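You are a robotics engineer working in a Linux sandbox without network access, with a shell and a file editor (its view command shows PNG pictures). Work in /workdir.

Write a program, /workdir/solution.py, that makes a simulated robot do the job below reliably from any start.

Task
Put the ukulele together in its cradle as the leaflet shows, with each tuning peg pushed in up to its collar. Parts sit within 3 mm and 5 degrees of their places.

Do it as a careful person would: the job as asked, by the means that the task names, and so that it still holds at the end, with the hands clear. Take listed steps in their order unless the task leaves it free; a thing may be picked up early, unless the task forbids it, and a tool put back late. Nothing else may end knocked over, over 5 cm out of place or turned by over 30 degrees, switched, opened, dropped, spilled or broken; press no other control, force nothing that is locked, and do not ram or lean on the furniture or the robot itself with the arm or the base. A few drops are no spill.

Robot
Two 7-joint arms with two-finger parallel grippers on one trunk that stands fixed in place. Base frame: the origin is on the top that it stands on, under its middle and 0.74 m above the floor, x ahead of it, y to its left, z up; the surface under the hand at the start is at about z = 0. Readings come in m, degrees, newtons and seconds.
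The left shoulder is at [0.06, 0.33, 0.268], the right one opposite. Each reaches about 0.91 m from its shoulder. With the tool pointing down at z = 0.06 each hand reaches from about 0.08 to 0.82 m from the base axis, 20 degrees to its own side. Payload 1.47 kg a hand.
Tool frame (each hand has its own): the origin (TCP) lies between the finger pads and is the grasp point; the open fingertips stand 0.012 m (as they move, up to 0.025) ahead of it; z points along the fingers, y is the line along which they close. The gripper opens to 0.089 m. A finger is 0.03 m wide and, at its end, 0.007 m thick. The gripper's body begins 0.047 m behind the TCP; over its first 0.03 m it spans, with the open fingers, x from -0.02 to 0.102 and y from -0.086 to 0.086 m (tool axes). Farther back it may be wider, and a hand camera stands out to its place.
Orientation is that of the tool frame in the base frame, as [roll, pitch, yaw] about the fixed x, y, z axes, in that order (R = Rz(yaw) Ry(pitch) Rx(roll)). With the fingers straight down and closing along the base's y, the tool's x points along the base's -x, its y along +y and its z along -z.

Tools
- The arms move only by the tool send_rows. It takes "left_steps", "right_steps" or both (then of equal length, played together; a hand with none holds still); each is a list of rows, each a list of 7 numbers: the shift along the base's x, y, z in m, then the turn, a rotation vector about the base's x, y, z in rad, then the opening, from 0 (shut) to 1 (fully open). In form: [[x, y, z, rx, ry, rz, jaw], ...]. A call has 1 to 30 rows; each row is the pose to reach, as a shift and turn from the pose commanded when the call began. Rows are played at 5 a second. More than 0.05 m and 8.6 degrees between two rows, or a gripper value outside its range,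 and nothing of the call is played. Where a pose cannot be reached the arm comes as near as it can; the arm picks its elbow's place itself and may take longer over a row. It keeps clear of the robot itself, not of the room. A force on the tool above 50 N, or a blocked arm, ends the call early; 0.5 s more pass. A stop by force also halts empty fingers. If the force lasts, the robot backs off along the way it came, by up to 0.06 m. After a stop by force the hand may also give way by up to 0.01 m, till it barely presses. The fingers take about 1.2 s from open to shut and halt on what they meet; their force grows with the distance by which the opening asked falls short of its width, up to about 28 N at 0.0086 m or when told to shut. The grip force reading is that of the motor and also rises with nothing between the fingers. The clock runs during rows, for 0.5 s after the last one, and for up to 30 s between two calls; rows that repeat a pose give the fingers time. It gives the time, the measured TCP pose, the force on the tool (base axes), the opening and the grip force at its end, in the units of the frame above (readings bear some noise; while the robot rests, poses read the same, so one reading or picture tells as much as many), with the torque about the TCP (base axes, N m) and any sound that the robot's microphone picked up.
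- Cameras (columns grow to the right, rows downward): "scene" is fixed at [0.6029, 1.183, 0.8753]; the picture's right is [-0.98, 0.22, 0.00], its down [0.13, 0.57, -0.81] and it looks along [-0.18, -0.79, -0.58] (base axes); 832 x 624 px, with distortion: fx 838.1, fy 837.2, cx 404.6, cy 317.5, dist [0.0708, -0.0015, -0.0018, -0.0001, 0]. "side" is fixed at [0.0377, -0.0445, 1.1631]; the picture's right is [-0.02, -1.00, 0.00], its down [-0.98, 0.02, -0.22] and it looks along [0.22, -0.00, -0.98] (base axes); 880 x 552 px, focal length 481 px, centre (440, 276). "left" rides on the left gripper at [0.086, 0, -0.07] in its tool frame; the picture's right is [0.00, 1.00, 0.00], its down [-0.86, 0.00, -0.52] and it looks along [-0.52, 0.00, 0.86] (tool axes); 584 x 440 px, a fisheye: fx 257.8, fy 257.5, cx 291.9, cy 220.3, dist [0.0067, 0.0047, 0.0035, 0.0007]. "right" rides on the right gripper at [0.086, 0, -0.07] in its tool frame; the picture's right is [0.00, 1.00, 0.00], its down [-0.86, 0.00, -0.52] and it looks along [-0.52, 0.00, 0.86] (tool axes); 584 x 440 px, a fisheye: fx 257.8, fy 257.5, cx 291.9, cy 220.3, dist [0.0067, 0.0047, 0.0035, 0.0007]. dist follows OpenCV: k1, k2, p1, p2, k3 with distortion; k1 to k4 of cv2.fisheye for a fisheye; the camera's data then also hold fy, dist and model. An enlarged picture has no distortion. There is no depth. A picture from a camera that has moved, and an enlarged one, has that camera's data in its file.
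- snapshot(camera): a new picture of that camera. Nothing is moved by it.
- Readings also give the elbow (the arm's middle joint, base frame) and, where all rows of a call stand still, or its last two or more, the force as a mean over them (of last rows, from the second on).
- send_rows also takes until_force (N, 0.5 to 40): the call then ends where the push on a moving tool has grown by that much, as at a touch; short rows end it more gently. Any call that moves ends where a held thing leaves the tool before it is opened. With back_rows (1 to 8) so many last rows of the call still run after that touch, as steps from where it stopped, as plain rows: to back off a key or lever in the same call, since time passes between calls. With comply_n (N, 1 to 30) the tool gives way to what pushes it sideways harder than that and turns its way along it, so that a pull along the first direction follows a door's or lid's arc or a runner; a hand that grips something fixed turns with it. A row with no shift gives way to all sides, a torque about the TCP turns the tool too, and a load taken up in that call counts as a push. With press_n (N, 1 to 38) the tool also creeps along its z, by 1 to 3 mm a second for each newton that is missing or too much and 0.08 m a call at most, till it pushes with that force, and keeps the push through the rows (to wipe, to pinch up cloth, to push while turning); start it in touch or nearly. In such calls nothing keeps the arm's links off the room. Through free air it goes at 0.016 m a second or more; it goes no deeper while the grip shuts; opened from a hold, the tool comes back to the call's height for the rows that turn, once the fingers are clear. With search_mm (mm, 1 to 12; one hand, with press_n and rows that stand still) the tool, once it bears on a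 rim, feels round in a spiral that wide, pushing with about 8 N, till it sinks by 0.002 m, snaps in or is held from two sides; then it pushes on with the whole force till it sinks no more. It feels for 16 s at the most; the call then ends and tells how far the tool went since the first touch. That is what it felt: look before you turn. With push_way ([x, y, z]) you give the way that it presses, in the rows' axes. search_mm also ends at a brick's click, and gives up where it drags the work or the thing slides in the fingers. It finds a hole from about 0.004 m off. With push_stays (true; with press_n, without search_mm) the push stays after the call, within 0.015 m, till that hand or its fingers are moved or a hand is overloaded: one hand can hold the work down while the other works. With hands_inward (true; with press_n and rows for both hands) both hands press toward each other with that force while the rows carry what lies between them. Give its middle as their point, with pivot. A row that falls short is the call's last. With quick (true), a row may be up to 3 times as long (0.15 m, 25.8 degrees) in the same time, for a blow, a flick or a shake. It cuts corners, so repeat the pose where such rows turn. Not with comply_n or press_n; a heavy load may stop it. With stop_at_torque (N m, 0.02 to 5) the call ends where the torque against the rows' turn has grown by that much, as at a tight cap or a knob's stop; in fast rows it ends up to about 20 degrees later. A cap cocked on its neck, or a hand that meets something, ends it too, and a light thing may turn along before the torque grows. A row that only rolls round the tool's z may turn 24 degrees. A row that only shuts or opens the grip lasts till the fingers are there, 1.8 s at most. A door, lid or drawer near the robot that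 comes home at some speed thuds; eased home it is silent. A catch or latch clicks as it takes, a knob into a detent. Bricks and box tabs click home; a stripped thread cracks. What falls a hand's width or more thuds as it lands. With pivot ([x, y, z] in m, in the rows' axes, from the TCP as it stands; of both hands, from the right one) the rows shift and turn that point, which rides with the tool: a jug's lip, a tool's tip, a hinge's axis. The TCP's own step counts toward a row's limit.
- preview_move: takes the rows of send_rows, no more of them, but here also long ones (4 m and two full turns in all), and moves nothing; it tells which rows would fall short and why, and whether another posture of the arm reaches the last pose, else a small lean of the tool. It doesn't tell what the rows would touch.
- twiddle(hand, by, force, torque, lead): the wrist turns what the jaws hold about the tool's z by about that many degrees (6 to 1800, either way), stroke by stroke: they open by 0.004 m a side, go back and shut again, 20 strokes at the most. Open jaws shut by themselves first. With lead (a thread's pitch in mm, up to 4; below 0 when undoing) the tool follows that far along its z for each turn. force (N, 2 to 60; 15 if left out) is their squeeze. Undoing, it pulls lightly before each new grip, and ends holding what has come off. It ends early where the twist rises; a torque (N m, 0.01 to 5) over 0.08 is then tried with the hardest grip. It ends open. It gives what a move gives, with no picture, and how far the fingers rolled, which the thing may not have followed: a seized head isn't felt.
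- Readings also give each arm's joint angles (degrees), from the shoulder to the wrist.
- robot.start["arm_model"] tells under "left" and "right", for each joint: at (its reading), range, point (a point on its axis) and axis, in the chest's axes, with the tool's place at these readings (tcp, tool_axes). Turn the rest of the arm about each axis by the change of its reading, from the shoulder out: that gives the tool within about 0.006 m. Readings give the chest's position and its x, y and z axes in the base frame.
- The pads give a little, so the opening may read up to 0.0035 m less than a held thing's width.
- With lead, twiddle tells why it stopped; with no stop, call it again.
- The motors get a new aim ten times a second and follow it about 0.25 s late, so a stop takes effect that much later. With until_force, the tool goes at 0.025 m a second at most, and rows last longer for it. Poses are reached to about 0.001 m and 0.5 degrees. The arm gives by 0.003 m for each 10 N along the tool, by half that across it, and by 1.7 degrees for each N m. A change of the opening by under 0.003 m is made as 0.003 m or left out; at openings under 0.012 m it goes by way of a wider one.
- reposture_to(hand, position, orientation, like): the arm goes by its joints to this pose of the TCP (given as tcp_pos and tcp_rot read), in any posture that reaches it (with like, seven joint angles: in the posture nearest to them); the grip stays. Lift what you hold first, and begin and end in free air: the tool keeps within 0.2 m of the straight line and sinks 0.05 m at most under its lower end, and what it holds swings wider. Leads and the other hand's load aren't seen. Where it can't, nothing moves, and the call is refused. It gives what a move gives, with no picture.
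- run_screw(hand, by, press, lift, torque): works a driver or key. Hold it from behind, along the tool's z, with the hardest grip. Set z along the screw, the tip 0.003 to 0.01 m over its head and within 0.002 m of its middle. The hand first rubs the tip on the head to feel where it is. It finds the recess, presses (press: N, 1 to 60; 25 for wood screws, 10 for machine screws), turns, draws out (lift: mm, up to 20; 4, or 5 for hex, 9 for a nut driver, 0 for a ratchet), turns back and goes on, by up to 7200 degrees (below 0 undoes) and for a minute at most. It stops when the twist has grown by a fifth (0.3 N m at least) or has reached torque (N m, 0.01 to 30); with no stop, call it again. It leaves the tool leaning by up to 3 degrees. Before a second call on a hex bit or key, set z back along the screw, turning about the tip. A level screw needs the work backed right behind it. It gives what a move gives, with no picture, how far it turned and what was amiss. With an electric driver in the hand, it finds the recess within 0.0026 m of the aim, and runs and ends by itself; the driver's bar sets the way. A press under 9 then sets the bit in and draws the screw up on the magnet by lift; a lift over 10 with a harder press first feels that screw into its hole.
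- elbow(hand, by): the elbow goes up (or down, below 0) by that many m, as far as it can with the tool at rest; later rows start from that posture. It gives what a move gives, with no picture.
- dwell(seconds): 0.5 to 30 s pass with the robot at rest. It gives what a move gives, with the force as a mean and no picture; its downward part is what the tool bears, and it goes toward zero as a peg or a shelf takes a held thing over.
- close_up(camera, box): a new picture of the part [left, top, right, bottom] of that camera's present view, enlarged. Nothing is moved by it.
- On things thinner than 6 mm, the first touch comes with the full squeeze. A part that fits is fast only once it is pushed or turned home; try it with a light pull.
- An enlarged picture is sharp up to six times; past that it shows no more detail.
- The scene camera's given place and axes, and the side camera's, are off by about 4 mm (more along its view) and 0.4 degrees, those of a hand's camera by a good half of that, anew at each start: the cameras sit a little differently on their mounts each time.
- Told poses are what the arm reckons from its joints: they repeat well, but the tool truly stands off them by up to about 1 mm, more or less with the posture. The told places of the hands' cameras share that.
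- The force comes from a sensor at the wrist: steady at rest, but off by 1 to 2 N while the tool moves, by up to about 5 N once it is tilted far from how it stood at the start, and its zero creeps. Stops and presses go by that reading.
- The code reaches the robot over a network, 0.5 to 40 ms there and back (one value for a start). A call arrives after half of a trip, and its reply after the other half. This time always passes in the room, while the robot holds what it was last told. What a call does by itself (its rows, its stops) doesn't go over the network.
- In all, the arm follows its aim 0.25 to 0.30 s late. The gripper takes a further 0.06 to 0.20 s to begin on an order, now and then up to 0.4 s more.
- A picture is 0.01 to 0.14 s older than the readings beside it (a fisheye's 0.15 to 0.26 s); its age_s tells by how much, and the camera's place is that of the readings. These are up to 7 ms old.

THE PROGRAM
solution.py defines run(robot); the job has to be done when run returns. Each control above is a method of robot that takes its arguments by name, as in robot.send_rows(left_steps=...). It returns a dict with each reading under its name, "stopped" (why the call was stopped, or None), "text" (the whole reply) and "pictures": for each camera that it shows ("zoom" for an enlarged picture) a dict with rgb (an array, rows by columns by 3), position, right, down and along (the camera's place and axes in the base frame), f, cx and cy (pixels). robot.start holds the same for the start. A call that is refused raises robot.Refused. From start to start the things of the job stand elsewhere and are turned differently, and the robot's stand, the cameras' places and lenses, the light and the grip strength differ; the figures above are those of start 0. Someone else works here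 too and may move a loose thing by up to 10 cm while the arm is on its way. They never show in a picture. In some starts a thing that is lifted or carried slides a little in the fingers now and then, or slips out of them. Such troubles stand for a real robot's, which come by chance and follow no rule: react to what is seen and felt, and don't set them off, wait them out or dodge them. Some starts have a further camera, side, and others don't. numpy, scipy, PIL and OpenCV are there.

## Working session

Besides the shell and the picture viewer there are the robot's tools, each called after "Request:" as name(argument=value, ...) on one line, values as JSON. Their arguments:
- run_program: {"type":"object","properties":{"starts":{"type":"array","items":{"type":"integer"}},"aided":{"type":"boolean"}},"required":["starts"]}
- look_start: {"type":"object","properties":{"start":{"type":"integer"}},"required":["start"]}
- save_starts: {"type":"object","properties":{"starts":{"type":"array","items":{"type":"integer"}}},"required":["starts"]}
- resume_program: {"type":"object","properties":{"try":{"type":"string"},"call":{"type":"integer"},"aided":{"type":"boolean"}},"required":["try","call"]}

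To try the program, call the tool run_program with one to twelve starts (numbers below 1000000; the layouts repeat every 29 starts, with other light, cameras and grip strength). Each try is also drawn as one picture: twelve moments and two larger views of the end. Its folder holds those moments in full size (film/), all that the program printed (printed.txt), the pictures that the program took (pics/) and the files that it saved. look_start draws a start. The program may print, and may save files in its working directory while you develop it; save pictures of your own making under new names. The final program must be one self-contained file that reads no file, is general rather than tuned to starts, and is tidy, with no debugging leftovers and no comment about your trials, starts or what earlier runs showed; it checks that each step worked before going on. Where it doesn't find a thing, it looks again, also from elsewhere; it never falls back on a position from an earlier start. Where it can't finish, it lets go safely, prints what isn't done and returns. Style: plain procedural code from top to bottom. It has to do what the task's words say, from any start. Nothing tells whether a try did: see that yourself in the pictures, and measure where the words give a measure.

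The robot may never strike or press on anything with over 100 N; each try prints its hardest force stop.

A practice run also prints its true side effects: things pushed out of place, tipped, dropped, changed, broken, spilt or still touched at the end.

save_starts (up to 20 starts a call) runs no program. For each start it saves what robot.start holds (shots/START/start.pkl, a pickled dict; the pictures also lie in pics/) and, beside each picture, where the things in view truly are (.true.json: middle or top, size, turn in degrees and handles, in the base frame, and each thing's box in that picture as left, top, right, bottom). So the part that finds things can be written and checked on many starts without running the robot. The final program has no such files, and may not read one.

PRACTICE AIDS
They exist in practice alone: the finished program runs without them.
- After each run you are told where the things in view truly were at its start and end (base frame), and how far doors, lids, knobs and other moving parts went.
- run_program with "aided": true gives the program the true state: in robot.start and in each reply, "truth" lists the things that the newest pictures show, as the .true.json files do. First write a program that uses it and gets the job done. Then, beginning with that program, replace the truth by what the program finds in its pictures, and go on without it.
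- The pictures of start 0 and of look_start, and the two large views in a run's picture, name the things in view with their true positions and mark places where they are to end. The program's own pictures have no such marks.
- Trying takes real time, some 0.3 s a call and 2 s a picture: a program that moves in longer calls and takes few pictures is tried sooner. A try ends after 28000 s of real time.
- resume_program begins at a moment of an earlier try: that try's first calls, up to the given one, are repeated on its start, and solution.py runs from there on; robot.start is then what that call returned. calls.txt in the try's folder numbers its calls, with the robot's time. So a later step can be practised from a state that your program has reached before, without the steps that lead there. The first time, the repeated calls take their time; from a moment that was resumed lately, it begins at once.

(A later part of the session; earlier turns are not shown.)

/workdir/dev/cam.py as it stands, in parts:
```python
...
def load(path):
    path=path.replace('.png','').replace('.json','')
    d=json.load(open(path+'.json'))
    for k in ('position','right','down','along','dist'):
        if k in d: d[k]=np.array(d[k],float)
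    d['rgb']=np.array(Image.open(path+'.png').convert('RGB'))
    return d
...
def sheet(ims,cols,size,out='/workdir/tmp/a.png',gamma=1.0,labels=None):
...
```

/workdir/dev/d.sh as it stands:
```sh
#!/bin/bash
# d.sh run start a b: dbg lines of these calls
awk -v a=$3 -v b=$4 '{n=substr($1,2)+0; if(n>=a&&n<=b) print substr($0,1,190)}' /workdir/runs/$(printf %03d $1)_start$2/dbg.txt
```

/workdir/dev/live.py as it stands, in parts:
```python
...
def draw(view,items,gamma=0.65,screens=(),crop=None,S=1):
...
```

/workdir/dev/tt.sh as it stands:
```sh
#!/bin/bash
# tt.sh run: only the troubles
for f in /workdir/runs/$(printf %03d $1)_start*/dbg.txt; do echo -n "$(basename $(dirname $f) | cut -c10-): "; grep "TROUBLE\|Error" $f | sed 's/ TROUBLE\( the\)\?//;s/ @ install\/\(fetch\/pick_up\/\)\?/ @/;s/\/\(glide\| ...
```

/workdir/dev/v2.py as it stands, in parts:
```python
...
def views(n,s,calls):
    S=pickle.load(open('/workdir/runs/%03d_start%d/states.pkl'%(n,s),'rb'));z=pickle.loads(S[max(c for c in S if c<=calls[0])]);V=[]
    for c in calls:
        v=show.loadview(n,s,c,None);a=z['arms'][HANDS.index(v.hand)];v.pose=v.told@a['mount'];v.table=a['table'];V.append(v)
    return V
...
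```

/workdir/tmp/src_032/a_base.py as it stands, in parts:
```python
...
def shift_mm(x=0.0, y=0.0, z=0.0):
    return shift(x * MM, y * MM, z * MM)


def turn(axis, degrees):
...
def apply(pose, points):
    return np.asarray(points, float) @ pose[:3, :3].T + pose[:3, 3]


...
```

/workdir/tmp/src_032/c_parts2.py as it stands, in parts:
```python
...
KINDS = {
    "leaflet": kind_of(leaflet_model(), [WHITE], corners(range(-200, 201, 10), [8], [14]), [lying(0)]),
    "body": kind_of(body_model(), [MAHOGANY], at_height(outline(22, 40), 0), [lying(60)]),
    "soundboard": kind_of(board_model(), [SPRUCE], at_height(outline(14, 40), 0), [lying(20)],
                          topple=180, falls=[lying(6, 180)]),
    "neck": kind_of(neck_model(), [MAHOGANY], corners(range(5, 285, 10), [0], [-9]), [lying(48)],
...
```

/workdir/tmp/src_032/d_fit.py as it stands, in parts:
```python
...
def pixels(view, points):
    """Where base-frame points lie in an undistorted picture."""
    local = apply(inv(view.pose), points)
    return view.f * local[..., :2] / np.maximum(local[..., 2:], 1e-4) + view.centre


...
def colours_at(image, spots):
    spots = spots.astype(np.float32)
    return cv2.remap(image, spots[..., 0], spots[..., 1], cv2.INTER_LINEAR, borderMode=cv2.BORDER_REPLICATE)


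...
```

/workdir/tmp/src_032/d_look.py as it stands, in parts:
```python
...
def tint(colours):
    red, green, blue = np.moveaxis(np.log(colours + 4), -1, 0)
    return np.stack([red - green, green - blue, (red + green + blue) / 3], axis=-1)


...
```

Request:
run_program(starts=[242,255,256,260,261,262,267,269])

```text
start 242: the program ran to its end; ended at 3344 s after 1906 calls; force stops 0; side effects: none; picture: runs/033_start242/film.png
truly, at the start (base frame, m): spruce brace middle [0.171, -0.418, 0.008], turned 156.0 degrees; ukulele neck middle [0.383, 0.06, 0.021], turned 178.0 degrees; spruce soundboard middle [0.284, 0.544, 0.02], turned 144.0 degrees; rosette ring middle [0.568, -0.309, 0.006], turned 137.0 degrees; ukulele bridge middle [0.113, -0.166, 0.005], turned -146.0 degrees; fretboard middle [0.48, 0.259, 0.017], turned -90.0 degrees; white saddle middle [0.263, -0.128, 0.008], turned -131.0 degrees; black string guide middle [0.179, 0.215, 0.008], turned -124.0 degrees; tuning peg middle [0.322, -0.295, 0.011], turned -82.0 degrees; tuning peg middle [0.394, -0.282, 0.02], turned -90.0 degrees; tuning peg middle [0.314, -0.338, 0.02], turned -90.0 degrees; tuning peg middle [0.394, -0.338, 0.02], turned -90.0 degrees; leaflet middle [0.653, 0.075, 0.133], turned -90.0 degrees; ukulele body middle [0.32, 0.23, 0.034], turned -90.0 degrees
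truly, at the end (base frame, m): spruce brace middle [0.32, 0.251, 0.052], turned 89.0 degrees; ukulele neck middle [0.318, -0.025, 0.044], turned -90.0 degrees; spruce soundboard middle [0.32, 0.232, 0.062], turned -91.0 degrees; rosette ring middle [0.319, 0.187, 0.061], turned -144.0 degrees; ukulele bridge middle [0.321, 0.284, 0.068], turned -91.0 degrees; fretboard middle [0.318, 0.041, 0.066], turned -90.0 degrees; white saddle middle [0.32, 0.284, 0.074], turned -91.0 degrees; black string guide middle [0.319, -0.065, 0.065], turned -90.0 degrees; tuning peg middle [0.347, -0.15, 0.048], turned 90.0 degrees; tuning peg middle [0.347, -0.105, 0.048], turned 90.0 degrees; tuning peg middle [0.289, -0.15, 0.048], turned -89.0 degrees; tuning peg middle [0.289, -0.105, 0.048], turned -90.0 degrees
The ukulele is assembled.

start 255: the program ran to its end; ended at 2461 s after 1456 calls; force stops 0; side effects: none; picture: runs/033_start255/film.png
truly, at the start (base frame, m): spruce brace middle [0.347, -0.181, 0.008], turned -84.0 degrees; ukulele neck middle [0.475, -0.097, 0.03], turned -90.0 degrees; spruce soundboard middle [0.352, 0.514, 0.019], turned -143.0 degrees; rosette ring middle [0.625, -0.287, 0.006], turned -7.0 degrees; ukulele bridge middle [0.273, -0.274, 0.005], turned 101.0 degrees; fretboard middle [0.48, 0.209, 0.017], turned -90.0 degrees; white saddle middle [0.378, -0.276, 0.008], turned 65.0 degrees; black string guide middle [0.249, -0.362, 0.008], turned 70.0 degrees; tuning peg middle [0.315, -0.35, 0.011], turned -91.0 degrees; tuning peg middle [0.394, -0.332, 0.02], turned -90.0 degrees; tuning peg middle [0.311, -0.388, 0.02], turned -92.0 degrees; tuning peg middle [0.391, -0.388, 0.02], turned -91.0 degrees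; leaflet middle [0.63, 0.044, 0.133], turned -94.0 degrees; ukulele body middle [0.32, 0.18, 0.034], turned -90.0 degrees
truly, at the end (base frame, m): spruce brace middle [0.32, 0.201, 0.052], turned 90.0 degrees; ukulele neck middle [0.318, -0.076, 0.044], turned -90.0 degrees; spruce soundboard middle [0.32, 0.182, 0.062], turned -90.0 degrees; rosette ring middle [0.32, 0.137, 0.061], turned 86.0 degrees; ukulele bridge middle [0.319, 0.234, 0.068], turned -90.0 degrees; fretboard middle [0.319, -0.009, 0.066], turned -90.0 degrees; white saddle middle [0.319, 0.234, 0.074], turned 91.0 degrees; black string guide middle [0.318, -0.115, 0.065], turned -90.0 degrees; tuning peg middle [0.346, -0.201, 0.048], turned 90.0 degrees; tuning peg middle [0.289, -0.155, 0.048], turned -90.0 degrees; tuning peg middle [0.347, -0.156, 0.048], turned 90.0 degrees; tuning peg middle [0.289, -0.2, 0.048], turned -90.0 degrees
The ukulele is assembled.

start 256: the program ran to its end; ended at 4615 s after 2584 calls; force stops 0; side effects: none; picture: runs/033_start256/film.png
truly, at the start (base frame, m): spruce brace middle [0.192, -0.417, 0.008], turned 121.0 degrees; ukulele neck middle [0.475, -0.147, 0.03], turned -90.0 degrees; spruce soundboard middle [0.309, 0.44, 0.019], turned -135.0 degrees; rosette ring middle [0.593, -0.271, 0.006], turned 54.0 degrees; ukulele bridge middle [0.285, -0.235, 0.005], turned 60.0 degrees; fretboard middle [0.478, 0.158, 0.017], turned -92.0 degrees; white saddle middle [0.112, 0.101, 0.008], turned -166.0 degrees; black string guide middle [0.267, -0.336, 0.008], turned 1.0 degrees; tuning peg middle [0.314, -0.382, 0.02], turned -90.0 degrees; tuning peg middle [0.394, -0.382, 0.02], turned -90.0 degrees;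 tuning peg middle [0.314, -0.438, 0.02], turned -90.0 degrees; tuning peg middle [0.386, -0.424, 0.015], turned -90.0 degrees; leaflet middle [0.656, 0.076, 0.133], turned -93.0 degrees; ukulele body middle [0.32, 0.13, 0.034], turned -90.0 degrees
truly, at the end (base frame, m): spruce brace middle [0.32, 0.15, 0.052], turned 90.0 degrees; ukulele neck middle [0.32, -0.127, 0.044], turned -90.0 degrees; spruce soundboard middle [0.32, 0.13, 0.062], turned -90.0 degrees; rosette ring middle [0.319, 0.085, 0.061], turned 6.0 degrees; ukulele bridge middle [0.32, 0.183, 0.068], turned -90.0 degrees; fretboard middle [0.478, 0.158, 0.017], turned -92.0 degrees; white saddle middle [0.32, 0.183, 0.074], turned 90.0 degrees; black string guide middle [0.267, -0.336, 0.008], turned 1.0 degrees; tuning peg middle [0.314, -0.382, 0.02], turned -90.0 degrees; tuning peg middle [0.394, -0.382, 0.02], turned -90.0 degrees; tuning peg middle [0.314, -0.438, 0.02], turned -90.0 degrees; tuning peg middle [0.386, -0.424, 0.015], turned -90.0 degrees
Stopped, because the string guide is nowhere to be seen. Not fitted: string guide, fretboard, peg, peg, peg, peg

start 260: the program ran to its end; ended at 2259 s after 1348 calls; force stops 0; side effects: none; picture: runs/033_start260/film.png
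truly, at the start (base frame, m): spruce brace middle [0.368, -0.18, 0.008], turned 37.0 degrees; ukulele neck middle [0.475, -0.097, 0.03], turned -90.0 degrees; spruce soundboard middle [0.392, 0.508, 0.018], turned 135.0 degrees; rosette ring middle [0.44, -0.473, 0.006], turned 150.0 degrees; ukulele bridge middle [0.196, -0.214, 0.005], turned 12.0 degrees; fretboard middle [0.478, 0.205, 0.017], turned -89.0 degrees; white saddle middle [0.41, -0.006, 0.008], turned -10.0 degrees; black string guide middle [0.088, 0.127, 0.008], turned 134.0 degrees; tuning peg middle [0.314, -0.332, 0.02], turned -90.0 degrees; tuning peg middle [0.394, -0.332, 0.02], turned -90.0 degrees; tuning peg middle [0.306, -0.368, 0.011], turned -89.0 degrees; tuning peg middle [0.394, -0.388, 0.02], turned -90.0 degrees; leaflet middle [0.659, 0.04, 0.133], turned -90.0 degrees; ukulele body middle [0.32, 0.18, 0.034], turned -90.0 degrees
truly, at the end (base frame, m): spruce brace middle [0.32, 0.201, 0.052], turned 90.0 degrees; ukulele neck middle [0.32, -0.076, 0.044], turned -90.0 degrees; spruce soundboard middle [0.319, 0.182, 0.062], turned -90.0 degrees; rosette ring middle [0.319, 0.137, 0.061], turned -128.0 degrees; ukulele bridge middle [0.319, 0.233, 0.068], turned 90.0 degrees; fretboard middle [0.32, -0.01, 0.066], turned -89.0 degrees; white saddle middle [0.319, 0.233, 0.074], turned 90.0 degrees; black string guide middle [0.321, -0.115, 0.065], turned -90.0 degrees; tuning peg middle [0.292, -0.156, 0.048], turned -90.0 degrees; tuning peg middle [0.292, -0.201, 0.048], turned -90.0 degrees; tuning peg middle [0.349, -0.201, 0.048], turned 90.0 degrees; tuning peg middle [0.349, -0.156, 0.048], turned 91.0 degrees
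The ukulele is assembled.

start 261: the program ran to its end; ended at 2553 s after 1536 calls; force stops 0; side effects: none; picture: runs/033_start261/film.png
truly, at the start (base frame, m): spruce brace middle [0.685, -0.192, 0.008], turned -144.0 degrees; ukulele neck middle [0.475, -0.097, 0.03], turned -90.0 degrees; spruce soundboard middle [0.273, 0.451, 0.022], turned 96.0 degrees; rosette ring middle [0.186, -0.296, 0.006], turned 147.0 degrees; ukulele bridge middle [0.288, -0.179, 0.005], turned -45.0 degrees; fretboard middle [0.48, 0.209, 0.017], turned -90.0 degrees; white saddle middle [0.095, 0.086, 0.008], turned -119.0 degrees; black string guide middle [0.126, -0.068, 0.008], turned 131.0 degrees; tuning peg middle [0.317, -0.348, 0.011], turned -85.0 degrees; tuning peg middle [0.394, -0.332, 0.02], turned -90.0 degrees; tuning peg middle [0.314, -0.389, 0.02], turned -87.0 degrees; tuning peg middle [0.394, -0.388, 0.02], turned -90.0 degrees; ukulele body middle [0.32, 0.18, 0.034], turned -90.0 degrees; leaflet middle [0.617, 0.118, 0.133], turned -90.0 degrees
truly, at the end (base frame, m): spruce brace middle [0.32, 0.201, 0.052], turned -90.0 degrees; ukulele neck middle [0.321, -0.076, 0.044], turned -90.0 degrees; spruce soundboard middle [0.32, 0.181, 0.062], turned -89.0 degrees; rosette ring middle [0.32, 0.136, 0.061], turned 163.0 degrees; ukulele bridge middle [0.319, 0.233, 0.068], turned 91.0 degrees; fretboard middle [0.321, -0.01, 0.066], turned -90.0 degrees; white saddle middle [0.319, 0.233, 0.074], turned 91.0 degrees; black string guide middle [0.32, -0.115, 0.065], turned 91.0 degrees; tuning peg middle [0.35, -0.201, 0.048], turned 90.0 degrees; tuning peg middle [0.293, -0.156, 0.048], turned -90.0 degrees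; tuning peg middle [0.35, -0.156, 0.048], turned 91.0 degrees; tuning peg middle [0.293, -0.201, 0.048], turned -90.0 degrees
The ukulele is assembled.

start 262: the program ran to its end; ended at 3292 s after 1901 calls; force stops 0; side effects: none; picture: runs/033_start262/film.png
truly, at the start (base frame, m): spruce brace middle [0.12, -0.221, 0.008], turned -90.0 degrees; ukulele neck middle [0.425, -0.147, 0.03], turned -90.0 degrees; spruce soundboard middle [0.327, 0.442, 0.02], turned -2.0 degrees; rosette ring middle [0.287, -0.27, 0.006], turned -9.0 degrees; ukulele bridge middle [0.429, -0.336, 0.005], turned -97.0 degrees; fretboard middle [0.43, 0.159, 0.017], turned -90.0 degrees; white saddle middle [0.149, 0.122, 0.002], turned -71.0 degrees; black string guide middle [0.161, -0.364, 0.008], turned -43.0 degrees; tuning peg middle [0.266, -0.382, 0.02], turned -87.0 degrees; tuning peg middle [0.344, -0.382, 0.02], turned -90.0 degrees; tuning peg middle [0.264, -0.438, 0.02], turned -90.0 degrees; tuning peg middle [0.344, -0.438, 0.02], turned -90.0 degrees; leaflet middle [0.601, -0.002, 0.133], turned -94.0 degrees; ukulele body middle [0.27, 0.13, 0.034], turned -90.0 degrees
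truly, at the end (base frame, m): spruce brace middle [0.27, 0.151, 0.052], turned -90.0 degrees; ukulele neck middle [0.269, -0.127, 0.044], turned -90.0 degrees; spruce soundboard middle [0.27, 0.131, 0.062], turned -91.0 degrees; rosette ring middle [0.269, 0.086, 0.061], turned -45.0 degrees; ukulele bridge middle [0.27, 0.183, 0.068], turned -90.0 degrees; fretboard middle [0.269, -0.061, 0.066], turned -90.0 degrees; white saddle middle [0.271, 0.183, 0.074], turned -90.0 degrees; black string guide middle [0.27, -0.166, 0.065], turned -90.0 degrees; tuning peg middle [0.297, -0.252, 0.048], turned 90.0 degrees; tuning peg middle [0.297, -0.206, 0.048], turned 90.0 degrees; tuning peg middle [0.24, -0.252, 0.048], turned -90.0 degrees; tuning peg middle [0.24, -0.207, 0.048], turned -90.0 degrees
solution.py:1838: UserWarning: Gimbal lock detected. Setting third angle to zero since it is not possible to uniquely determine all angles.
  plan = choose_grip(cell, thing, seating, aside)
The ukulele is assembled.

start 267: the program ran to its end; ended at 2941 s after 1658 calls; force stops 0; side effects: none; picture: runs/033_start267/film.png
truly, at the start (base frame, m): spruce brace middle [0.32, -0.22, 0.008], turned 47.0 degrees; ukulele neck middle [0.425, -0.147, 0.03], turned -90.0 degrees; spruce soundboard middle [0.3, 0.442, 0.02], turned 16.0 degrees; rosette ring middle [0.53, -0.354, 0.006], turned 14.0 degrees; ukulele bridge middle [0.02, -0.096, 0.005], turned 177.0 degrees; fretboard middle [0.43, 0.159, 0.017], turned -90.0 degrees; white saddle middle [0.105, 0.115, 0.008], turned 177.0 degrees; black string guide middle [0.016, -0.201, 0.008], turned -75.0 degrees; tuning peg middle [0.264, -0.382, 0.02], turned -90.0 degrees; tuning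 peg middle [0.342, -0.382, 0.02], turned -92.0 degrees; tuning peg middle [0.264, -0.438, 0.02], turned -90.0 degrees; tuning peg middle [0.342, -0.426, 0.015], turned -83.0 degrees; leaflet middle [0.596, 0.025, 0.133], turned -85.0 degrees; ukulele body middle [0.27, 0.13, 0.034], turned -90.0 degrees
truly, at the end (base frame, m): spruce brace middle [0.27, 0.152, 0.052], turned 90.0 degrees; ukulele neck middle [0.269, -0.125, 0.044], turned -90.0 degrees; spruce soundboard middle [0.269, 0.132, 0.062], turned -90.0 degrees; rosette ring middle [0.269, 0.087, 0.061], turned 64.0 degrees; ukulele bridge middle [0.27, 0.184, 0.068], turned -91.0 degrees; fretboard middle [0.269, -0.059, 0.066], turned -89.0 degrees; white saddle middle [0.27, 0.184, 0.074], turned -91.0 degrees; black string guide middle [0.27, -0.164, 0.065], turned -90.0 degrees; tuning peg middle [0.298, -0.205, 0.048], turned 90.0 degrees; tuning peg middle [0.241, -0.25, 0.048], turned -90.0 degrees; tuning peg middle [0.241, -0.205, 0.048], turned -90.0 degrees; tuning peg middle [0.298, -0.25, 0.048], turned 90.0 degrees
The ukulele is assembled.

start 269: the program ran to its end; ended at 5485 s after 3003 calls; force stops 0; side effects: none; picture: runs/033_start269/film.png
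truly, at the start (base frame, m): spruce brace middle [0.228, -0.271, 0.008], turned -90.0 degrees; ukulele neck middle [0.425, -0.147, 0.03], turned -90.0 degrees; spruce soundboard middle [0.274, 0.448, 0.02], turned 116.0 degrees; rosette ring middle [0.072, -0.181, 0.006], turned 130.0 degrees; ukulele bridge middle [0.325, -0.206, 0.005], turned 98.0 degrees; fretboard middle [0.428, 0.151, 0.017], turned -89.0 degrees; white saddle middle [0.218, -0.135, 0.008], turned 126.0 degrees; black string guide middle [0.263, -0.031, 0.016], turned -162.0 degrees; tuning peg middle [0.264, -0.382, 0.02], turned -90.0 degrees; tuning peg middle [0.344, -0.382, 0.02], turned -90.0 degrees; tuning peg middle [0.264, -0.438, 0.02], turned -90.0 degrees; tuning peg middle [0.338, -0.426, 0.015], turned -90.0 degrees; leaflet middle [0.607, 0.073, 0.133], turned -88.0 degrees; ukulele body middle [0.27, 0.13, 0.034], turned -90.0 degrees
truly, at the end (base frame, m): spruce brace middle [0.269, 0.151, 0.052], turned 90.0 degrees; ukulele neck middle [0.269, -0.126, 0.044], turned -90.0 degrees; spruce soundboard middle [0.27, 0.131, 0.062], turned -90.0 degrees; rosette ring middle [0.27, 0.086, 0.061], turned 0.0 degrees; ukulele bridge middle [0.27, 0.183, 0.068], turned -90.0 degrees; fretboard middle [0.269, -0.06, 0.066], turned -90.0 degrees; white saddle middle [0.271, 0.183, 0.074], turned 90.0 degrees; black string guide middle [0.27, -0.166, 0.065], turned -89.0 degrees; tuning peg middle [0.299, -0.206, 0.048], turned 90.0 degrees; tuning peg middle [0.241, -0.251, 0.048], turned -90.0 degrees; tuning peg middle [0.241, -0.207, 0.048], turned -90.0 degrees; tuning peg middle [0.339, -0.263, 0.011], turned -102.0 degrees
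Stopped, because there is no grip on the peg. Not fitted: peg
```

```bash
cd /workdir/dev; cp -r ../src ../tmp/src_033; ./tt.sh 33; grep -n "string guide\|closer" ../runs/033_start256/dbg.txt | sed -n 4,34p | cut -c1-200
```

```text
242: 10x[217] no arm can get at the seat of the saddle @ put_aside/seating_of;[523] string guide slipped out of the fingers @install/bring_to_seat/step_aside/travel/fly/swing;7x[1480] fingers met something beside the peg @install/fetch/pick_up/grasp/close_on;
255: 5x[1079] right arm has no clear way @install/start_peg/stand_against/travel/fly/route;
256: 10x[366] string guide is nowhere to be seen @ put_aside/find_again;10x[1676] string guide is nowhere to be seen @install/find_again;
260: [1227] rosette slipped out of the fingers @install/fetch/pick_up/hand_over/travel/fly/swing;
261: [566] string guide does not sit in the fingers as it should @install/fetch/pick_up/grasp;2x[1165] right arm has no clear way @install/start_peg/stand_against/travel/fly/route;[1330] right arm has no clear way @install/stand_clear/park/fly/route;
262: [1386] right arm has no clear way @install/stand_clear/park/fly/route;[1507] right arm did not arrive: None @install/fetch/pick_up/grasp/close_on/move;2x[1610]re is no grip on the saddle @install/fetch/pick_up/drag_clear;
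267: [308] neck slipped out of the fingers @install/bring_to_seat/step_aside/travel/fly;[442] soundboard slipped out of the fingers @install/fetch/pick_up/grasp/move;3x[555] right arm has no clear way @install/fetch/pick_up/inspect/step_aside/travel/fly/route;[601] left arm has no clear way @install/fetch/pick_up/inspect/step_aside/travel/fly/route;[607] left arm has no clear way @install/fetch/pick_up/drag_clear/travel/fly/route;[609] right arm has no clear way @install/fetch/pick_up/inspect/step_aside/travel/fly/route;[611] left arm has no clear way @install/fetch/pick_up/inspect/step_aside/travel/fly/route;[821] right arm cannot reach @install/fetch/set_down/travel;[1344] peg slipped out of the fingers @install/fetch/pick_up/grasp/move;
269: [254] bridge slipped out of the fingers @ put_aside/set_down/travel/fly/swing;[360] soundboard slipped out of the fingers @install/fetch/pick_up/grasp/move;[1029] left arm has no clear way @install/start_peg/stand_against/travel/fly/route;[1214] peg slipped out of the fingers @install/fetch/set_down/travel/fly/swing;9x[1410]re is no grip on the peg @install/fetch/pick_up;
22:[129] closer 0.64 0.63 [386.36 -423.55 15.03][-35.37 0.27 0.39]
24:[129] found string guide [(0.53, [267.0, -335.0, 7.0]), (0.4, [464.0, -48.0, 11.0]), (0.32, [66.0, 3.0, 8.0])]
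26:[146] closer 0.69 0.33 [266.45 -335.26 15.7][-0.0 0.01 90.63]
28:[159] closer 0.96 0.09 [468.73 -47.92 4.82][143.19 2.69 90.54]
30:[175] closer 0.27 0.2 [74.37 0.68 15.56][-0.01 0.01 174.41]
32:[192] closer 0.21 0.18 [60.49 -26.82 15.88][-0.0 0.0 5.68]
58:[304] found string guide [(0.57, [265.0, -334.0, 8.0]), (0.34, [64.0, -22.0, 13.0]), (0.31, [466.0, -42.0, 11.0])]
60:[322] closer 0.66 0.29 [266.43 -335.23 15.33][-0.0 0.0 90.35]
62:[337] closer 0.22 0.2 [59.22 -17.55 15.99][0.0 0.0 16.83]
64:[352] closer 0.55 0.03 [474.92 -41.61 3.0][90.0 0.0 92.14]
66:[366] closer 0.76 0.3 [474.74 73.6 16.33][-89.73 -1.65 -3.46]
67:[366] TROUBLE the string guide is nowhere to be seen @ put_aside/find_again
68:[406] found string guide [(0.51, [266.0, -334.0, 9.0]), (0.35, [61.0, -25.0, 12.0]), (0.27, [122.0, 98.0, 10.0])]
70:[423] closer 0.7 0.26 [266.41 -335.24 15.23][0.0 -0.0 90.58]
72:[438] closer 0.24 0.21 [54.46 -18.48 15.67][-0.01 -0.0 13.76]
74:[454] closer 0.57 0.06 [111.9 100.43 16.18][-0.0 -0.0 103.67]
76:[468] closer 0.68 0.31 [474.72 73.52 16.45][-90.87 -1.65 -3.13]
77:[468] TROUBLE the string guide is nowhere to be seen @ put_aside/find_again
78:[508] found string guide [(0.53, [265.0, -333.0, 8.0]), (0.35, [62.0, -23.0, 11.0]), (0.26, [122.0, 99.0, 11.0])]
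80:[525] closer 0.71 0.3 [266.54 -335.16 15.41][-0.0 0.0 90.62]
82:[540] closer 0.22 0.2 [60.12 -20.04 16.03][0.0 -0.0 10.47]
84:[556] closer 0.52 0.04 [111.1 103.42 16.52][-0.03 -0.04 103.57]
86:[570] closer 0.5 0.21 [474.91 61.8 16.0][-0.0 -0.0 0.72]
87:[570] TROUBLE the string guide is nowhere to be seen @ put_aside/find_again
88:[610] found string guide [(0.51, [265.0, -333.0, 7.0]), (0.28, [121.0, 99.0, 8.0]), (0.27, [481.0, 57.0, 7.0])]
90:[628] closer 0.65 0.22 [266.6 -335.22 15.07][-0.0 -0.0 90.62]
92:[644] closer 0.53 0.05 [111.16 103.71 16.01][-0.02 -0.0 103.68]
94:[658] closer 0.51 0.23 [474.83 61.88 16.0][-0.0 -0.0 -2.08]
96:[670] closer 0.51 0.01 [337.85 373.78 19.02][0.13 0.03 89.68]
97:[670] TROUBLE the string guide is nowhere to be seen @ put_aside/find_again
98:[710] found string guide [(0.53, [265.0, -333.0, 8.0]), (0.3, [63.0, 9.0, 7.0]), (0.3, [62.0, -19.0, 14.0])]
```

```bash
cd /workdir/src; cat d_look.py; cat ../dev/v2.py
```

```text
# ---------------------------------------------------------------- finding things

# The heights, in mm, of the table, the cradle's plate and the ukulele; a fallen thing may lie on any of them.
FLOORS = (0, 9, 63)
SMALL = 0.13


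def tint(colours):
    red, green, blue = np.moveaxis(np.log(colours + 4), -1, 0)
    return np.stack([red - green, green - blue, (red + green + blue) / 3], axis=-1)


def table_tint(image):
    tints = tint(image[::4, ::4]).reshape(-1, 3)
    return np.median(tints[(np.abs(tints[:, 0] + tints[:, 1]) < 0.3) & (tints[:, 2] < 5.1)], axis=0)


def likeness(view, colours, colour):
    middle, width = np.float32(colour)
    return np.exp(-0.5 * np.sum(((tint(colours) - view.table - middle) / width) ** 2, axis=-1))


def laid_flat(view, height, cell):
    """The picture as it falls on a level plane: the grid's corner, its colours, and which cells it shows."""
    eye, (rows, columns) = view.pose[:3, 3], view.image.shape[:2]
    lens = np.array([[view.f, 0, view.centre[0]], [0, view.f, view.centre[1]], [0, 0, 1]]) @ view.pose[:3, :3].T
    rays = np.array(corners((0, columns), (0, rows), [1])) @ np.linalg.inv(lens).T
    ends = eye[:2] + (eye[2] - height) * np.clip(rays[:, :2] / np.maximum(-rays[:, 2:], 0.01), -0.9, 0.9)
    corner, size = ends.min(axis=0), (np.ptp(ends, axis=0) / cell + 9).astype(int).tolist()
    plane = lens @ np.c_[np.eye(3)[:, :2] * cell, [*corner, height] - eye]
    image = cv2.GaussianBlur(view.image, (0, 0), max(0.3, 0.6 * cell * view.f / (eye[2] - height)))
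    flags = cv2.INTER_LINEAR | cv2.WARP_INVERSE_MAP
    seen = cv2.warpPerspective(view.open, plane, size, flags=flags)
    return corner, cv2.warpPerspective(image, plane, size, flags=flags, borderMode=cv2.BORDER_REPLICATE), seen


def plan_of(kind, lie):
    """A thing's plan view in complex numbers: its height, edge points with their weights, and its coloured patch.

    Beyond the thing's ends the weights are reversed, since its long edges must stop there.
    """
    model = kind.model
    first, second = model.first @ lie[2, :3], model.second @ lie[2, :3]
    edge, way = apply(lie, model.point), model.way @ lie[:3, :3].T
    shown = np.where(model.smooth, first * second < 1e-6, np.maximum(first, second) > 0.1) & (np.abs(way[:, 2]) < 0.7)
    height = np.median(edge[shown, 2])
    shown &= np.abs(edge[:, 2] - height) < 8 * MM
    edge, way, patch = edge[shown, :2] @ [1, 1j], way[shown, :2] @ [1, 1j], apply(lie, kind.patch)[:, :2] @ [1, 1j]
    running = np.cumsum(np.sum(np.abs((way[:, None] / way).real) > 0.9, axis=1) ** -0.6)
    chosen = np.searchsorted(running, np.linspace(0, running[-1], 48, endpoint=False))
    lengthwise = chosen[np.abs(way[chosen].real) > 0.95][::2]
    beyond = [end + 1j * edge[lengthwise].imag for end in (edge.real.min() - 6 * MM, edge.real.max() + 6 * MM)]
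    weights = np.r_[-way[chosen] ** 2, np.full(2 * len(lengthwise), 0.7)] / len(chosen)
    return height, np.concatenate([edge[chosen], *beyond]), weights, patch


def sightings(kind, lie, view):
    """Likely poses of a thing that lies so, from the match of its plan view with one picture, as (merit, pose)."""
    height, edge, weights, patch = plan_of(kind, lie)
    cell, anchor = np.clip(kind.size / 90, 1.3 * MM, 3 * MM), patch[len(patch) // 2]
    corner, colours, seen = laid_flat(view, height, cell)
    border = int((1.3 * kind.size + 6 * MM) / cell)
    field = np.pad(seen * edge_field(colours), border)
    alike = np.pad(np.max([likeness(view, colours, colour) for colour in kind.colours], axis=0), border)
    promise = (alike * np.minimum(cv2.blur(np.abs(field), (border // 5, border // 5)), 0.4)).ravel()
    seeds = np.flatnonzero(promise > 0.1)
    best, angle = np.zeros(alike.size, np.float32), np.zeros(alike.size)
    upright = sum((lie @ twin @ inv(lie))[2, 2] > 0.9 for twin in kind.twins)
    for yaw in np.arange(0, 360 / upright, np.clip(cell / kind.size * 200, 2, 7.5)):
        spin = np.exp(1j * yaw * DEG)
        steps = [np.round((places - anchor) * spin / cell) for places in (patch[::2], edge)]
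        inside, rim = [(step.imag * alike.shape[1] + step.real).astype(int) for step in steps]
        stencil = np.conj(weights * spin ** 2).astype(np.complex64)
        tried = seeds[(field.take(seeds[:, None] + rim[::5]) @ stencil[::5]).real > 0.04]
        merit = (field.take(tried[:, None] + rim) @ stencil).real + 0.5 * alike.take(tried[:, None] + inside).mean(axis=1)
        better = merit > best[tried]
        best[tried[better]], angle[tried[better]] = merit[better], yaw
    peaks = np.flatnonzero((best == cv2.dilate(best.reshape(alike.shape), np.ones((7, 7))).ravel()) & (best > 0.55))
    places = corner + cell * (np.c_[peaks % alike.shape[1], peaks // alike.shape[1]] - border)
    return [(best[peak], shift(*place) @ turn("z", angle[peak]) @ shift(-anchor.real, -anchor.imag) @ lie)
            for peak, place in zip(peaks, places)]


def views_of(point, views, screens):
    """The views that show a point, the closest first."""
    showing = [view for view in views if in_picture(view, pixels(view, point), 12)
               and not hidden_by([*view.screens, *screens], view.pose[:3, 3], point[None])[0]]
    return sorted(showing, key=lambda view: norm(point - view.pose[:3, 3]) / view.f)


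def colour_score(kind, pose, views):
    """How well each of the thing's colours shows in the view that suits it best."""
    patches = [(view, colours_at(view.image, pixels(view, apply(pose, kind.patch))[None])) for view in views]
    return np.prod([max(likeness(view, patch, colour).mean() for view, patch in patches) for colour in kind.colours])


def unexplained(view, screens):
    """The view with the edges of known things struck out."""
    rest = view.open.copy()
    for model, pose in screens:
        index = visible_edges(model, pose, view, [screen for screen in screens if screen[1] is not pose])
        columns, rows = np.round(pixels(view, apply(pose, model.point[index]))).astype(int).T
        rest[rows, columns] = 0
    return altered(view, open=cv2.erode(rest, np.ones((5, 5))), fields={})


def leanings(kind, pose):
    """Poses in which a thing that seems to lie flat may really lean against something."""
    middle = pose @ shift(*kind.middle)
    for heading in range(0, 360, 60 if kind.size < SMALL else 180):
        leaning = nudged(middle, np.r_[0, 0, 0, 45 * DEG * (turn("z", heading) @ pose)[:3, 0]]) @ shift(*-kind.middle)
        yield shift(z=lowest(kind, pose) - lowest(kind, leaning)) @ leaning


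def search(kind, views, screens, fallen):
    """The places where the pictures may show a thing of this kind, best first, as (score, pose)."""
    lies = [shift_mm(z=floor) @ lie for floor in FLOORS for lie in (*kind.lies, *kind.falls)] if fallen else kind.lies
    views, tries = [unexplained(view, screens) for view in views], 60 if fallen or kind.size < SMALL else 12
    seen = [(merit, pose, view) for view in views for lie in lies for merit, pose in sightings(kind, lie, view)]
    checked, found = [], []
    for _, pose, view in sorted(seen, key=lambda entry: -entry[0]):
        patch = apply(pose, kind.patch)
        top = np.r_[patch.mean(axis=0)[:2], patch[:, 2].max() + 3 * MM]
        if len(checked) == tries or any(np.abs(patch - other).max() < 3 * MM for other in checked):
            continue
        if views_of(top, [view], screens):
            checked.append(patch)
            near, poses = views_of(top, views, screens), [pose]
            for leaning in leanings(kind, pose) if fallen and len(checked) <= 6 else ():
                poses.append(rough_fit(guess_of(kind.model, leaning, spread(7, (14, 14, 6))), near[:4], screens).pose)
            for pose in poses:
                guess = rough_fit(guess_of(kind.model, pose, spread((3, 3, 5), (8, 8, 3))), near[:4], screens, rounds=8)
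                support = min(len(near), 3) / 3 * colour_score(kind, guess.pose, near)
                found.append((guess.score * support ** 0.25 - 0.03 * max(0, -lowest(kind, guess.pose) / MM - 3), guess.pose))
    distinct = []
    for score, pose in sorted(found, key=lambda entry: -entry[0]):
        if all(norm(apply(pose, kind.middle) - apply(other, kind.middle)) > 18 * MM for _, other in distinct):
            distinct.append((score, pose))
    return distinct


def calibrate(model, expected, views):
    """The correction of a hand camera's mount, and the pose of the model, on which its views agree."""
    unknown, sights = np.zeros(12), []

    def seen_from(view, unknown):
        return view.pose @ inv(view.told @ nudged(np.eye(4), unknown[:6])) @ nudged(expected, unknown[6:])

    def misfit(unknown):
        errors = np.concatenate([rows @ step_between(pose, seen_from(view, unknown)) for view, pose, rows in sights])
        return np.r_[errors / (1 + errors ** 2) ** 0.3, unknown / np.r_[spread(3, 0.3), spread((9, 9, 0.5), (0.1, 0.1, 3))]]

    for doubt in spread(4, (1, 1, 1.5)), spread(2, 0.5):
        sights.clear()
        for view in views:
            guess = guess_of(model, seen_from(view, unknown), doubt)
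            fits = [fit([start], [view])[0] for start in (guess, rough_fit(guess, [view], rounds=25))]
            pose = max(fits, key=lambda each: each.score).pose
            rows = edge_equations(model, pose, view, visible_edges(model, pose, view), 0.5 * MM, pose[:3, 3])[0]
            sights.append((view, pose, rows * edge_score(model, pose, [view]) ** 4))
        unknown = least_squares(misfit, unknown, x_scale=1e-3).x
    return nudged(np.eye(4), unknown[:6]), nudged(expected, unknown[6:])


from t7 import *
import show
def views(n,s,calls):
    S=pickle.load(open('/workdir/runs/%03d_start%d/states.pkl'%(n,s),'rb'));z=pickle.loads(S[max(c for c in S if c<=calls[0])]);V=[]
    for c in calls:
        v=show.loadview(n,s,c,None);a=z['arms'][HANDS.index(v.hand)];v.pose=v.told@a['mount'];v.table=a['table'];V.append(v)
    return V
if __name__=='__main__':
    V=views(27,208,[346,350,354])+views(27,230,[881,885,889])
    sheet([draw(v,[]) for v in V],3,520)
```

```bash
cd /workdir/dev; grep -n "close_up" ../runs/033_start256/calls.txt | awk -F: '$1>130 && $1<150' | cut -c1-60; grep -n "TABLE\b.*=\|^BLACK\|^WHITE\|^[A-Z_]* = ((\|^[A-Z_]* = (" ../src/c_parts*.py | head -20; cat > v5.py <<'E'
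from v2 import *
L=pickle.load(open('/workdir/runs/033_start256/log.pkl','rb'))
C=[i for i in range(130,147) if L[i][0]=='close_up'];print(C)
V=views(33,256,C)
pose=shift_mm(266.45,-335.26,15.7)@turn('z',90.6);k=KINDS['string guide'];print(k.colours)
for v in V:
    p=colours_at(v.image,pixels(v,apply(pose,k.patch))[None]);print(p.mean((0,1)),(tint(p)-v.table).mean((0,1)),v.table)
sheet([draw(v,[]) for v in V],3,520)
E
python v5.py
```

```text
136:136 262.7 s close_up
141:141 269.4 s close_up
146:146 278.7 s close_up
../src/c_parts2.py:2:MAHOGANY = (0.52, 0.38, 0.1), (0.17, 0.2, 0.6)
../src/c_parts2.py:3:ROSEWOOD = (0.21, 0.18, -0.3), (0.1, 0.12, 0.7)
../src/c_parts2.py:4:SPRUCE = (0.26, 0.5, 0.6), (0.1, 0.18, 0.4)
../src/c_parts2.py:5:WHITE = (0.1, 0.17, 0.95), (0.1, 0.13, 0.35)
../src/c_parts2.py:6:BLACK = (0.04, 0.04, -1.0), (0.12, 0.14, 0.4)
../src/c_parts2.py:7:SHEEN = (0.06, 0.06, -0.15), (0.1, 0.12, 0.6)
../src/c_parts2.py:8:TABLE = (0.0, 0.0, -0.1), (0.07, 0.08, 0.6)
[136, 141, 146]Traceback (most recent call last):
  File "/workdir/dev/v5.py", line 4, in <module>
    V=views(33,256,C)
  File "/workdir/dev/v2.py", line 4, in views
    S=pickle.load(open('/workdir/runs/%03d_start%d/states.pkl'%(n,s),'rb'));z=pickle.loads(S[max(c for c in S if c<=calls[0])]);V=[]
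                                                                                             ~~~^^^^^^^^^^^^^^^^^^^^^^^^^^^^^
ValueError: max() iterable argument is empty
```

View /workdir/tmp/a.png

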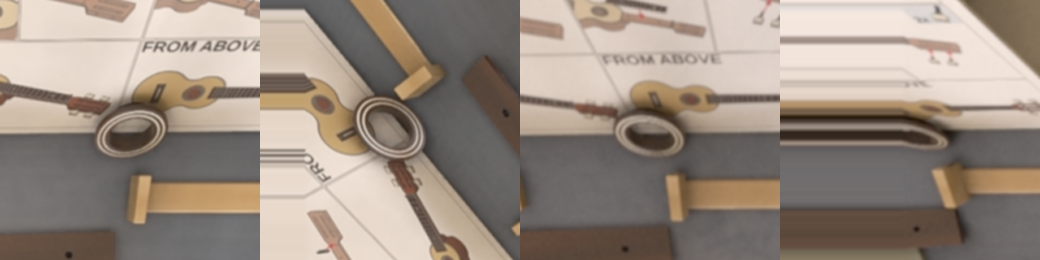

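```bash
cd /workdir/dev; f(){ ./d.sh 33 $1 $2 $3 | grep -v "resting\|squeeze\|\] sight\|\] neck \|unwound\|touch$" | cut -c1-165; echo; }; f 269 1190 1470 | awk 'NR<34'; f 242 1460 1600 | grep -v locate | uniq | awk 'NR<24'
```

```text
[1197] examined peg True 0.04 [-0.04 -0.66 -0.63 -0.28 -0.9 0.07]
[1197] RESULT peg 0.04 [-0.04 -0.66 -0.63 -0.28 -0.9 0.07]
[1197] plan peg right detour 8.32 2.11 54.5 63.5 [-0.8 3.0 18.85][180.0 0.0 90.0] [-20.0 -5.0 -3.0 161.0 17.0 30.0 -128.0]
[1205] locate peg 0.72 [339.85 -426.88 14.25][-8.24 0.42 0.3] moved [1.5 17.61]
[1205] plan peg right detour 8.18 2.11 54.5 63.5 [-0.8 3.0 18.85][180.0 0.0 90.0] [-22.0 -8.0 6.0 166.0 -20.0 22.0 -88.0]
[1210] grasped 54.3 54.5 [-0.9 0.2 -0.2]
[1212] held 0.75 [1.01 0.81 -0.96 -0.87 -14.26 0.23]
[1214] SAYS heard: thud
[1214] SAYS stopped (right hand): the held thing left the tool
[1214] TROUBLE the peg slipped out of the fingers @ install/install/fetch/set_down/travel/fly/swing/take_readings
[1229] still there? 0.21 [5.94 4.93]
[1229] found peg [(0.46, [354.0, -364.0, 11.0]), (0.3, [217.0, -250.0, 76.0]), (0.21, [358.0, -363.0, 33.0])]
[1241] closer 0.76 0.75 [353.87 -364.34 11.3][-89.66 -0.73 -122.15]
[1241] plan peg
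[1253] locate peg 0.76 [354.14 -364.52 11.2][-90.51 -0.2 -121.84] moved [0.57 1.27]
[1253] plan peg
[1253] ways [2.56 3.48 4.83 5.43 4.95 4.2 3.31 2.7 2.19 1.7 1.17 0.5 0.2 0.2 0.4 0.55 0.8 1.11 1.7 2.38 3.27 3.85 3.75 3.15]
[1253] drag peg right 2.84 [11.59 38.28 0.0] [361.53 -352.63 45.93][-180.0 0.0 -121.84]
[1260] dragged [-0.8 -0.8 2.3] [373.6 -314.7 45.0][179.9 0.1 -122.0]
[1274] still there? 0.68 [0.93 1.29]
[1274] plan peg
[1274] ways [1.56 2.11 2.34 2.2 1.59 0.87 0.35 0.14 0.32 0.6 0.72 0.41 0.13 0.02 0.0 0.0 0.0 0.0 0.0 0.0 0.03 0.11 0.64 1.25]
[1274] drag peg right 2.54 [0.68 39.99 0.0] [372.58 -314.42 46.16][180.0 0.0 59.03]
[1281] dragged [-0.5 -1.0 2.9] [373.8 -274.9 45.2][180.0 0.0 59.0]
[1295] still there? 0.73 [1.47 0.35]
[1295] plan peg
[1295] ways [0.0 0.0 0.0 0.04 0.19 0.45 0.69 0.88 0.88 0.72 0.5 0.2 0.08 0.0 0.0 0.0 0.0 0.0 0.02 0.01 0.0 0.0 0.0 0.0]
[1295] drag peg right 2.54 [-20.78 -34.18 0.0] [372.41 -275.13 46.09][180.0 0.0 58.7]
[1302] dragged [0.1 0.8 3.0] [351.7 -309.1 45.1][180.0 0.0 58.8]
[1316] still there? 0.68 [0.88 0.73]
[1316] plan peg
[1316] ways [0.93 1.53 1.78 1.59 1.29 0.67 0.19 0.12 0.18 0.21 0.08 0.04 0.02 0.0 0.0 0.0 0.0 0.01 0.02 0.01 0.0 0.04 0.18 0.52]
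[1316] drag peg right 2.72 [0.45 40.0 0.0] [350.77 -309.4 46.15][-180.0 0.0 -120.64]
[1468] examined peg True 0.19 [-0.17 -0.18 0.4 -1.03 -2.0 -0.76]
[1468] RESULT peg 0.19 [-0.17 -0.18 0.4 -1.03 -2.0 -0.76]
[1468] plan peg left True 5.19 0.25 21 30.0 [-24.5 0.0 20.93][180.0 0.0 180.0] [70.0 52.0 0.0 72.0 -5.0 54.0 -100.0]
[1476] plan peg left True 4.82 0.25 21 30.0 [-24.5 0.0 20.93][180.0 0.0 180.0] [69.0 57.0 2.0 63.0 -5.0 63.0 -100.0]
[1480] TROUBLE the fingers met something beside the peg @ install/install/fetch/pick_up/grasp/close_on
[1486] plan peg left True 6.9 1.26 21 30.0 [-29.5 0.0 20.93][180.0 0.0 -0.0] [70.0 57.0 1.0 63.0 -4.0 63.0 80.0]
[1495] plan peg left True 6.46 1.26 21 30.0 [-29.5 0.0 20.93][180.0 0.0 -0.0] [71.0 53.0 -0.0 71.0 -3.0 55.0 80.0]
[1499] TROUBLE the fingers met something beside the peg @ install/install/fetch/pick_up/grasp/close_on
[1506] plan peg left True 7.2 0.16 21 30.0 [-24.9 0.0 20.16][180.0 15.0 180.0] [74.0 52.0 1.0 75.0 -24.0 53.0 -84.0]
[1515] plan peg left True 6.66 0.16 21 30.0 [-24.9 0.0 20.16][180.0 15.0 180.0] [71.0 54.0 5.0 71.0 -26.0 57.0 -84.0]
[1519] TROUBLE the fingers met something beside the peg @ install/install/fetch/pick_up/grasp/close_on
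[1525] ways [2.1 2.36 2.92 3.32 3.6 3.8 3.8 3.76 3.6 3.32 2.88 2.42 2.26 2.36 2.86 3.32 3.62 3.74 3.8 3.88 3.66 3.34 2.9 2.44]
[1525] drag peg left 1.85 [39.64 5.33 0.0] [309.67 -297.71 40.07][-180.0 0.0 -172.34]
[1534] dragged [-2.3 -4.1 0.9] [346.8 -294.5 39.4][-179.7 -0.2 -172.3]
[1553] still there? 0.25 [9.81 13.16]
[1553] found peg [(0.58, [323.0, -296.0, 13.0]), (0.27, [318.0, -285.0, 35.0]), (0.21, [347.0, -116.0, 72.0])]
[1565] closer 0.69 0.67 [324.37 -296.8 10.77][-0.07 -2.47 5.59]
[1565] plan peg left True 5.22 0.25 21 30.0 [-24.5 0.0 20.93][180.0 0.0 180.0] [71.0 53.0 -2.0 70.0 -1.0 56.0 -104.0]
[1576] plan peg left True 4.66 0.25 21 30.0 [-24.5 0.0 20.93][180.0 0.0 180.0] [74.0 59.0 -6.0 59.0 2.0 66.0 -104.0]
[1580] TROUBLE the fingers met something beside the peg @ install/install/fetch/pick_up/grasp/close_on
[1586] plan peg left True 6.88 1.26 21 30.0 [-29.5 0.0 20.93][180.0 0.0 -0.0] [69.0 58.0 3.0 60.0 -6.0 66.0 80.0]
[1596] plan peg left True 6.52 1.26 21 30.0 [-29.5 0.0 20.93][180.0 0.0 -0.0] [70.0 55.0 2.0 66.0 -6.0 60.0 80.0]
[1600] TROUBLE the fingers met something beside the peg @ install/install/fetch/pick_up/grasp/close_on
```

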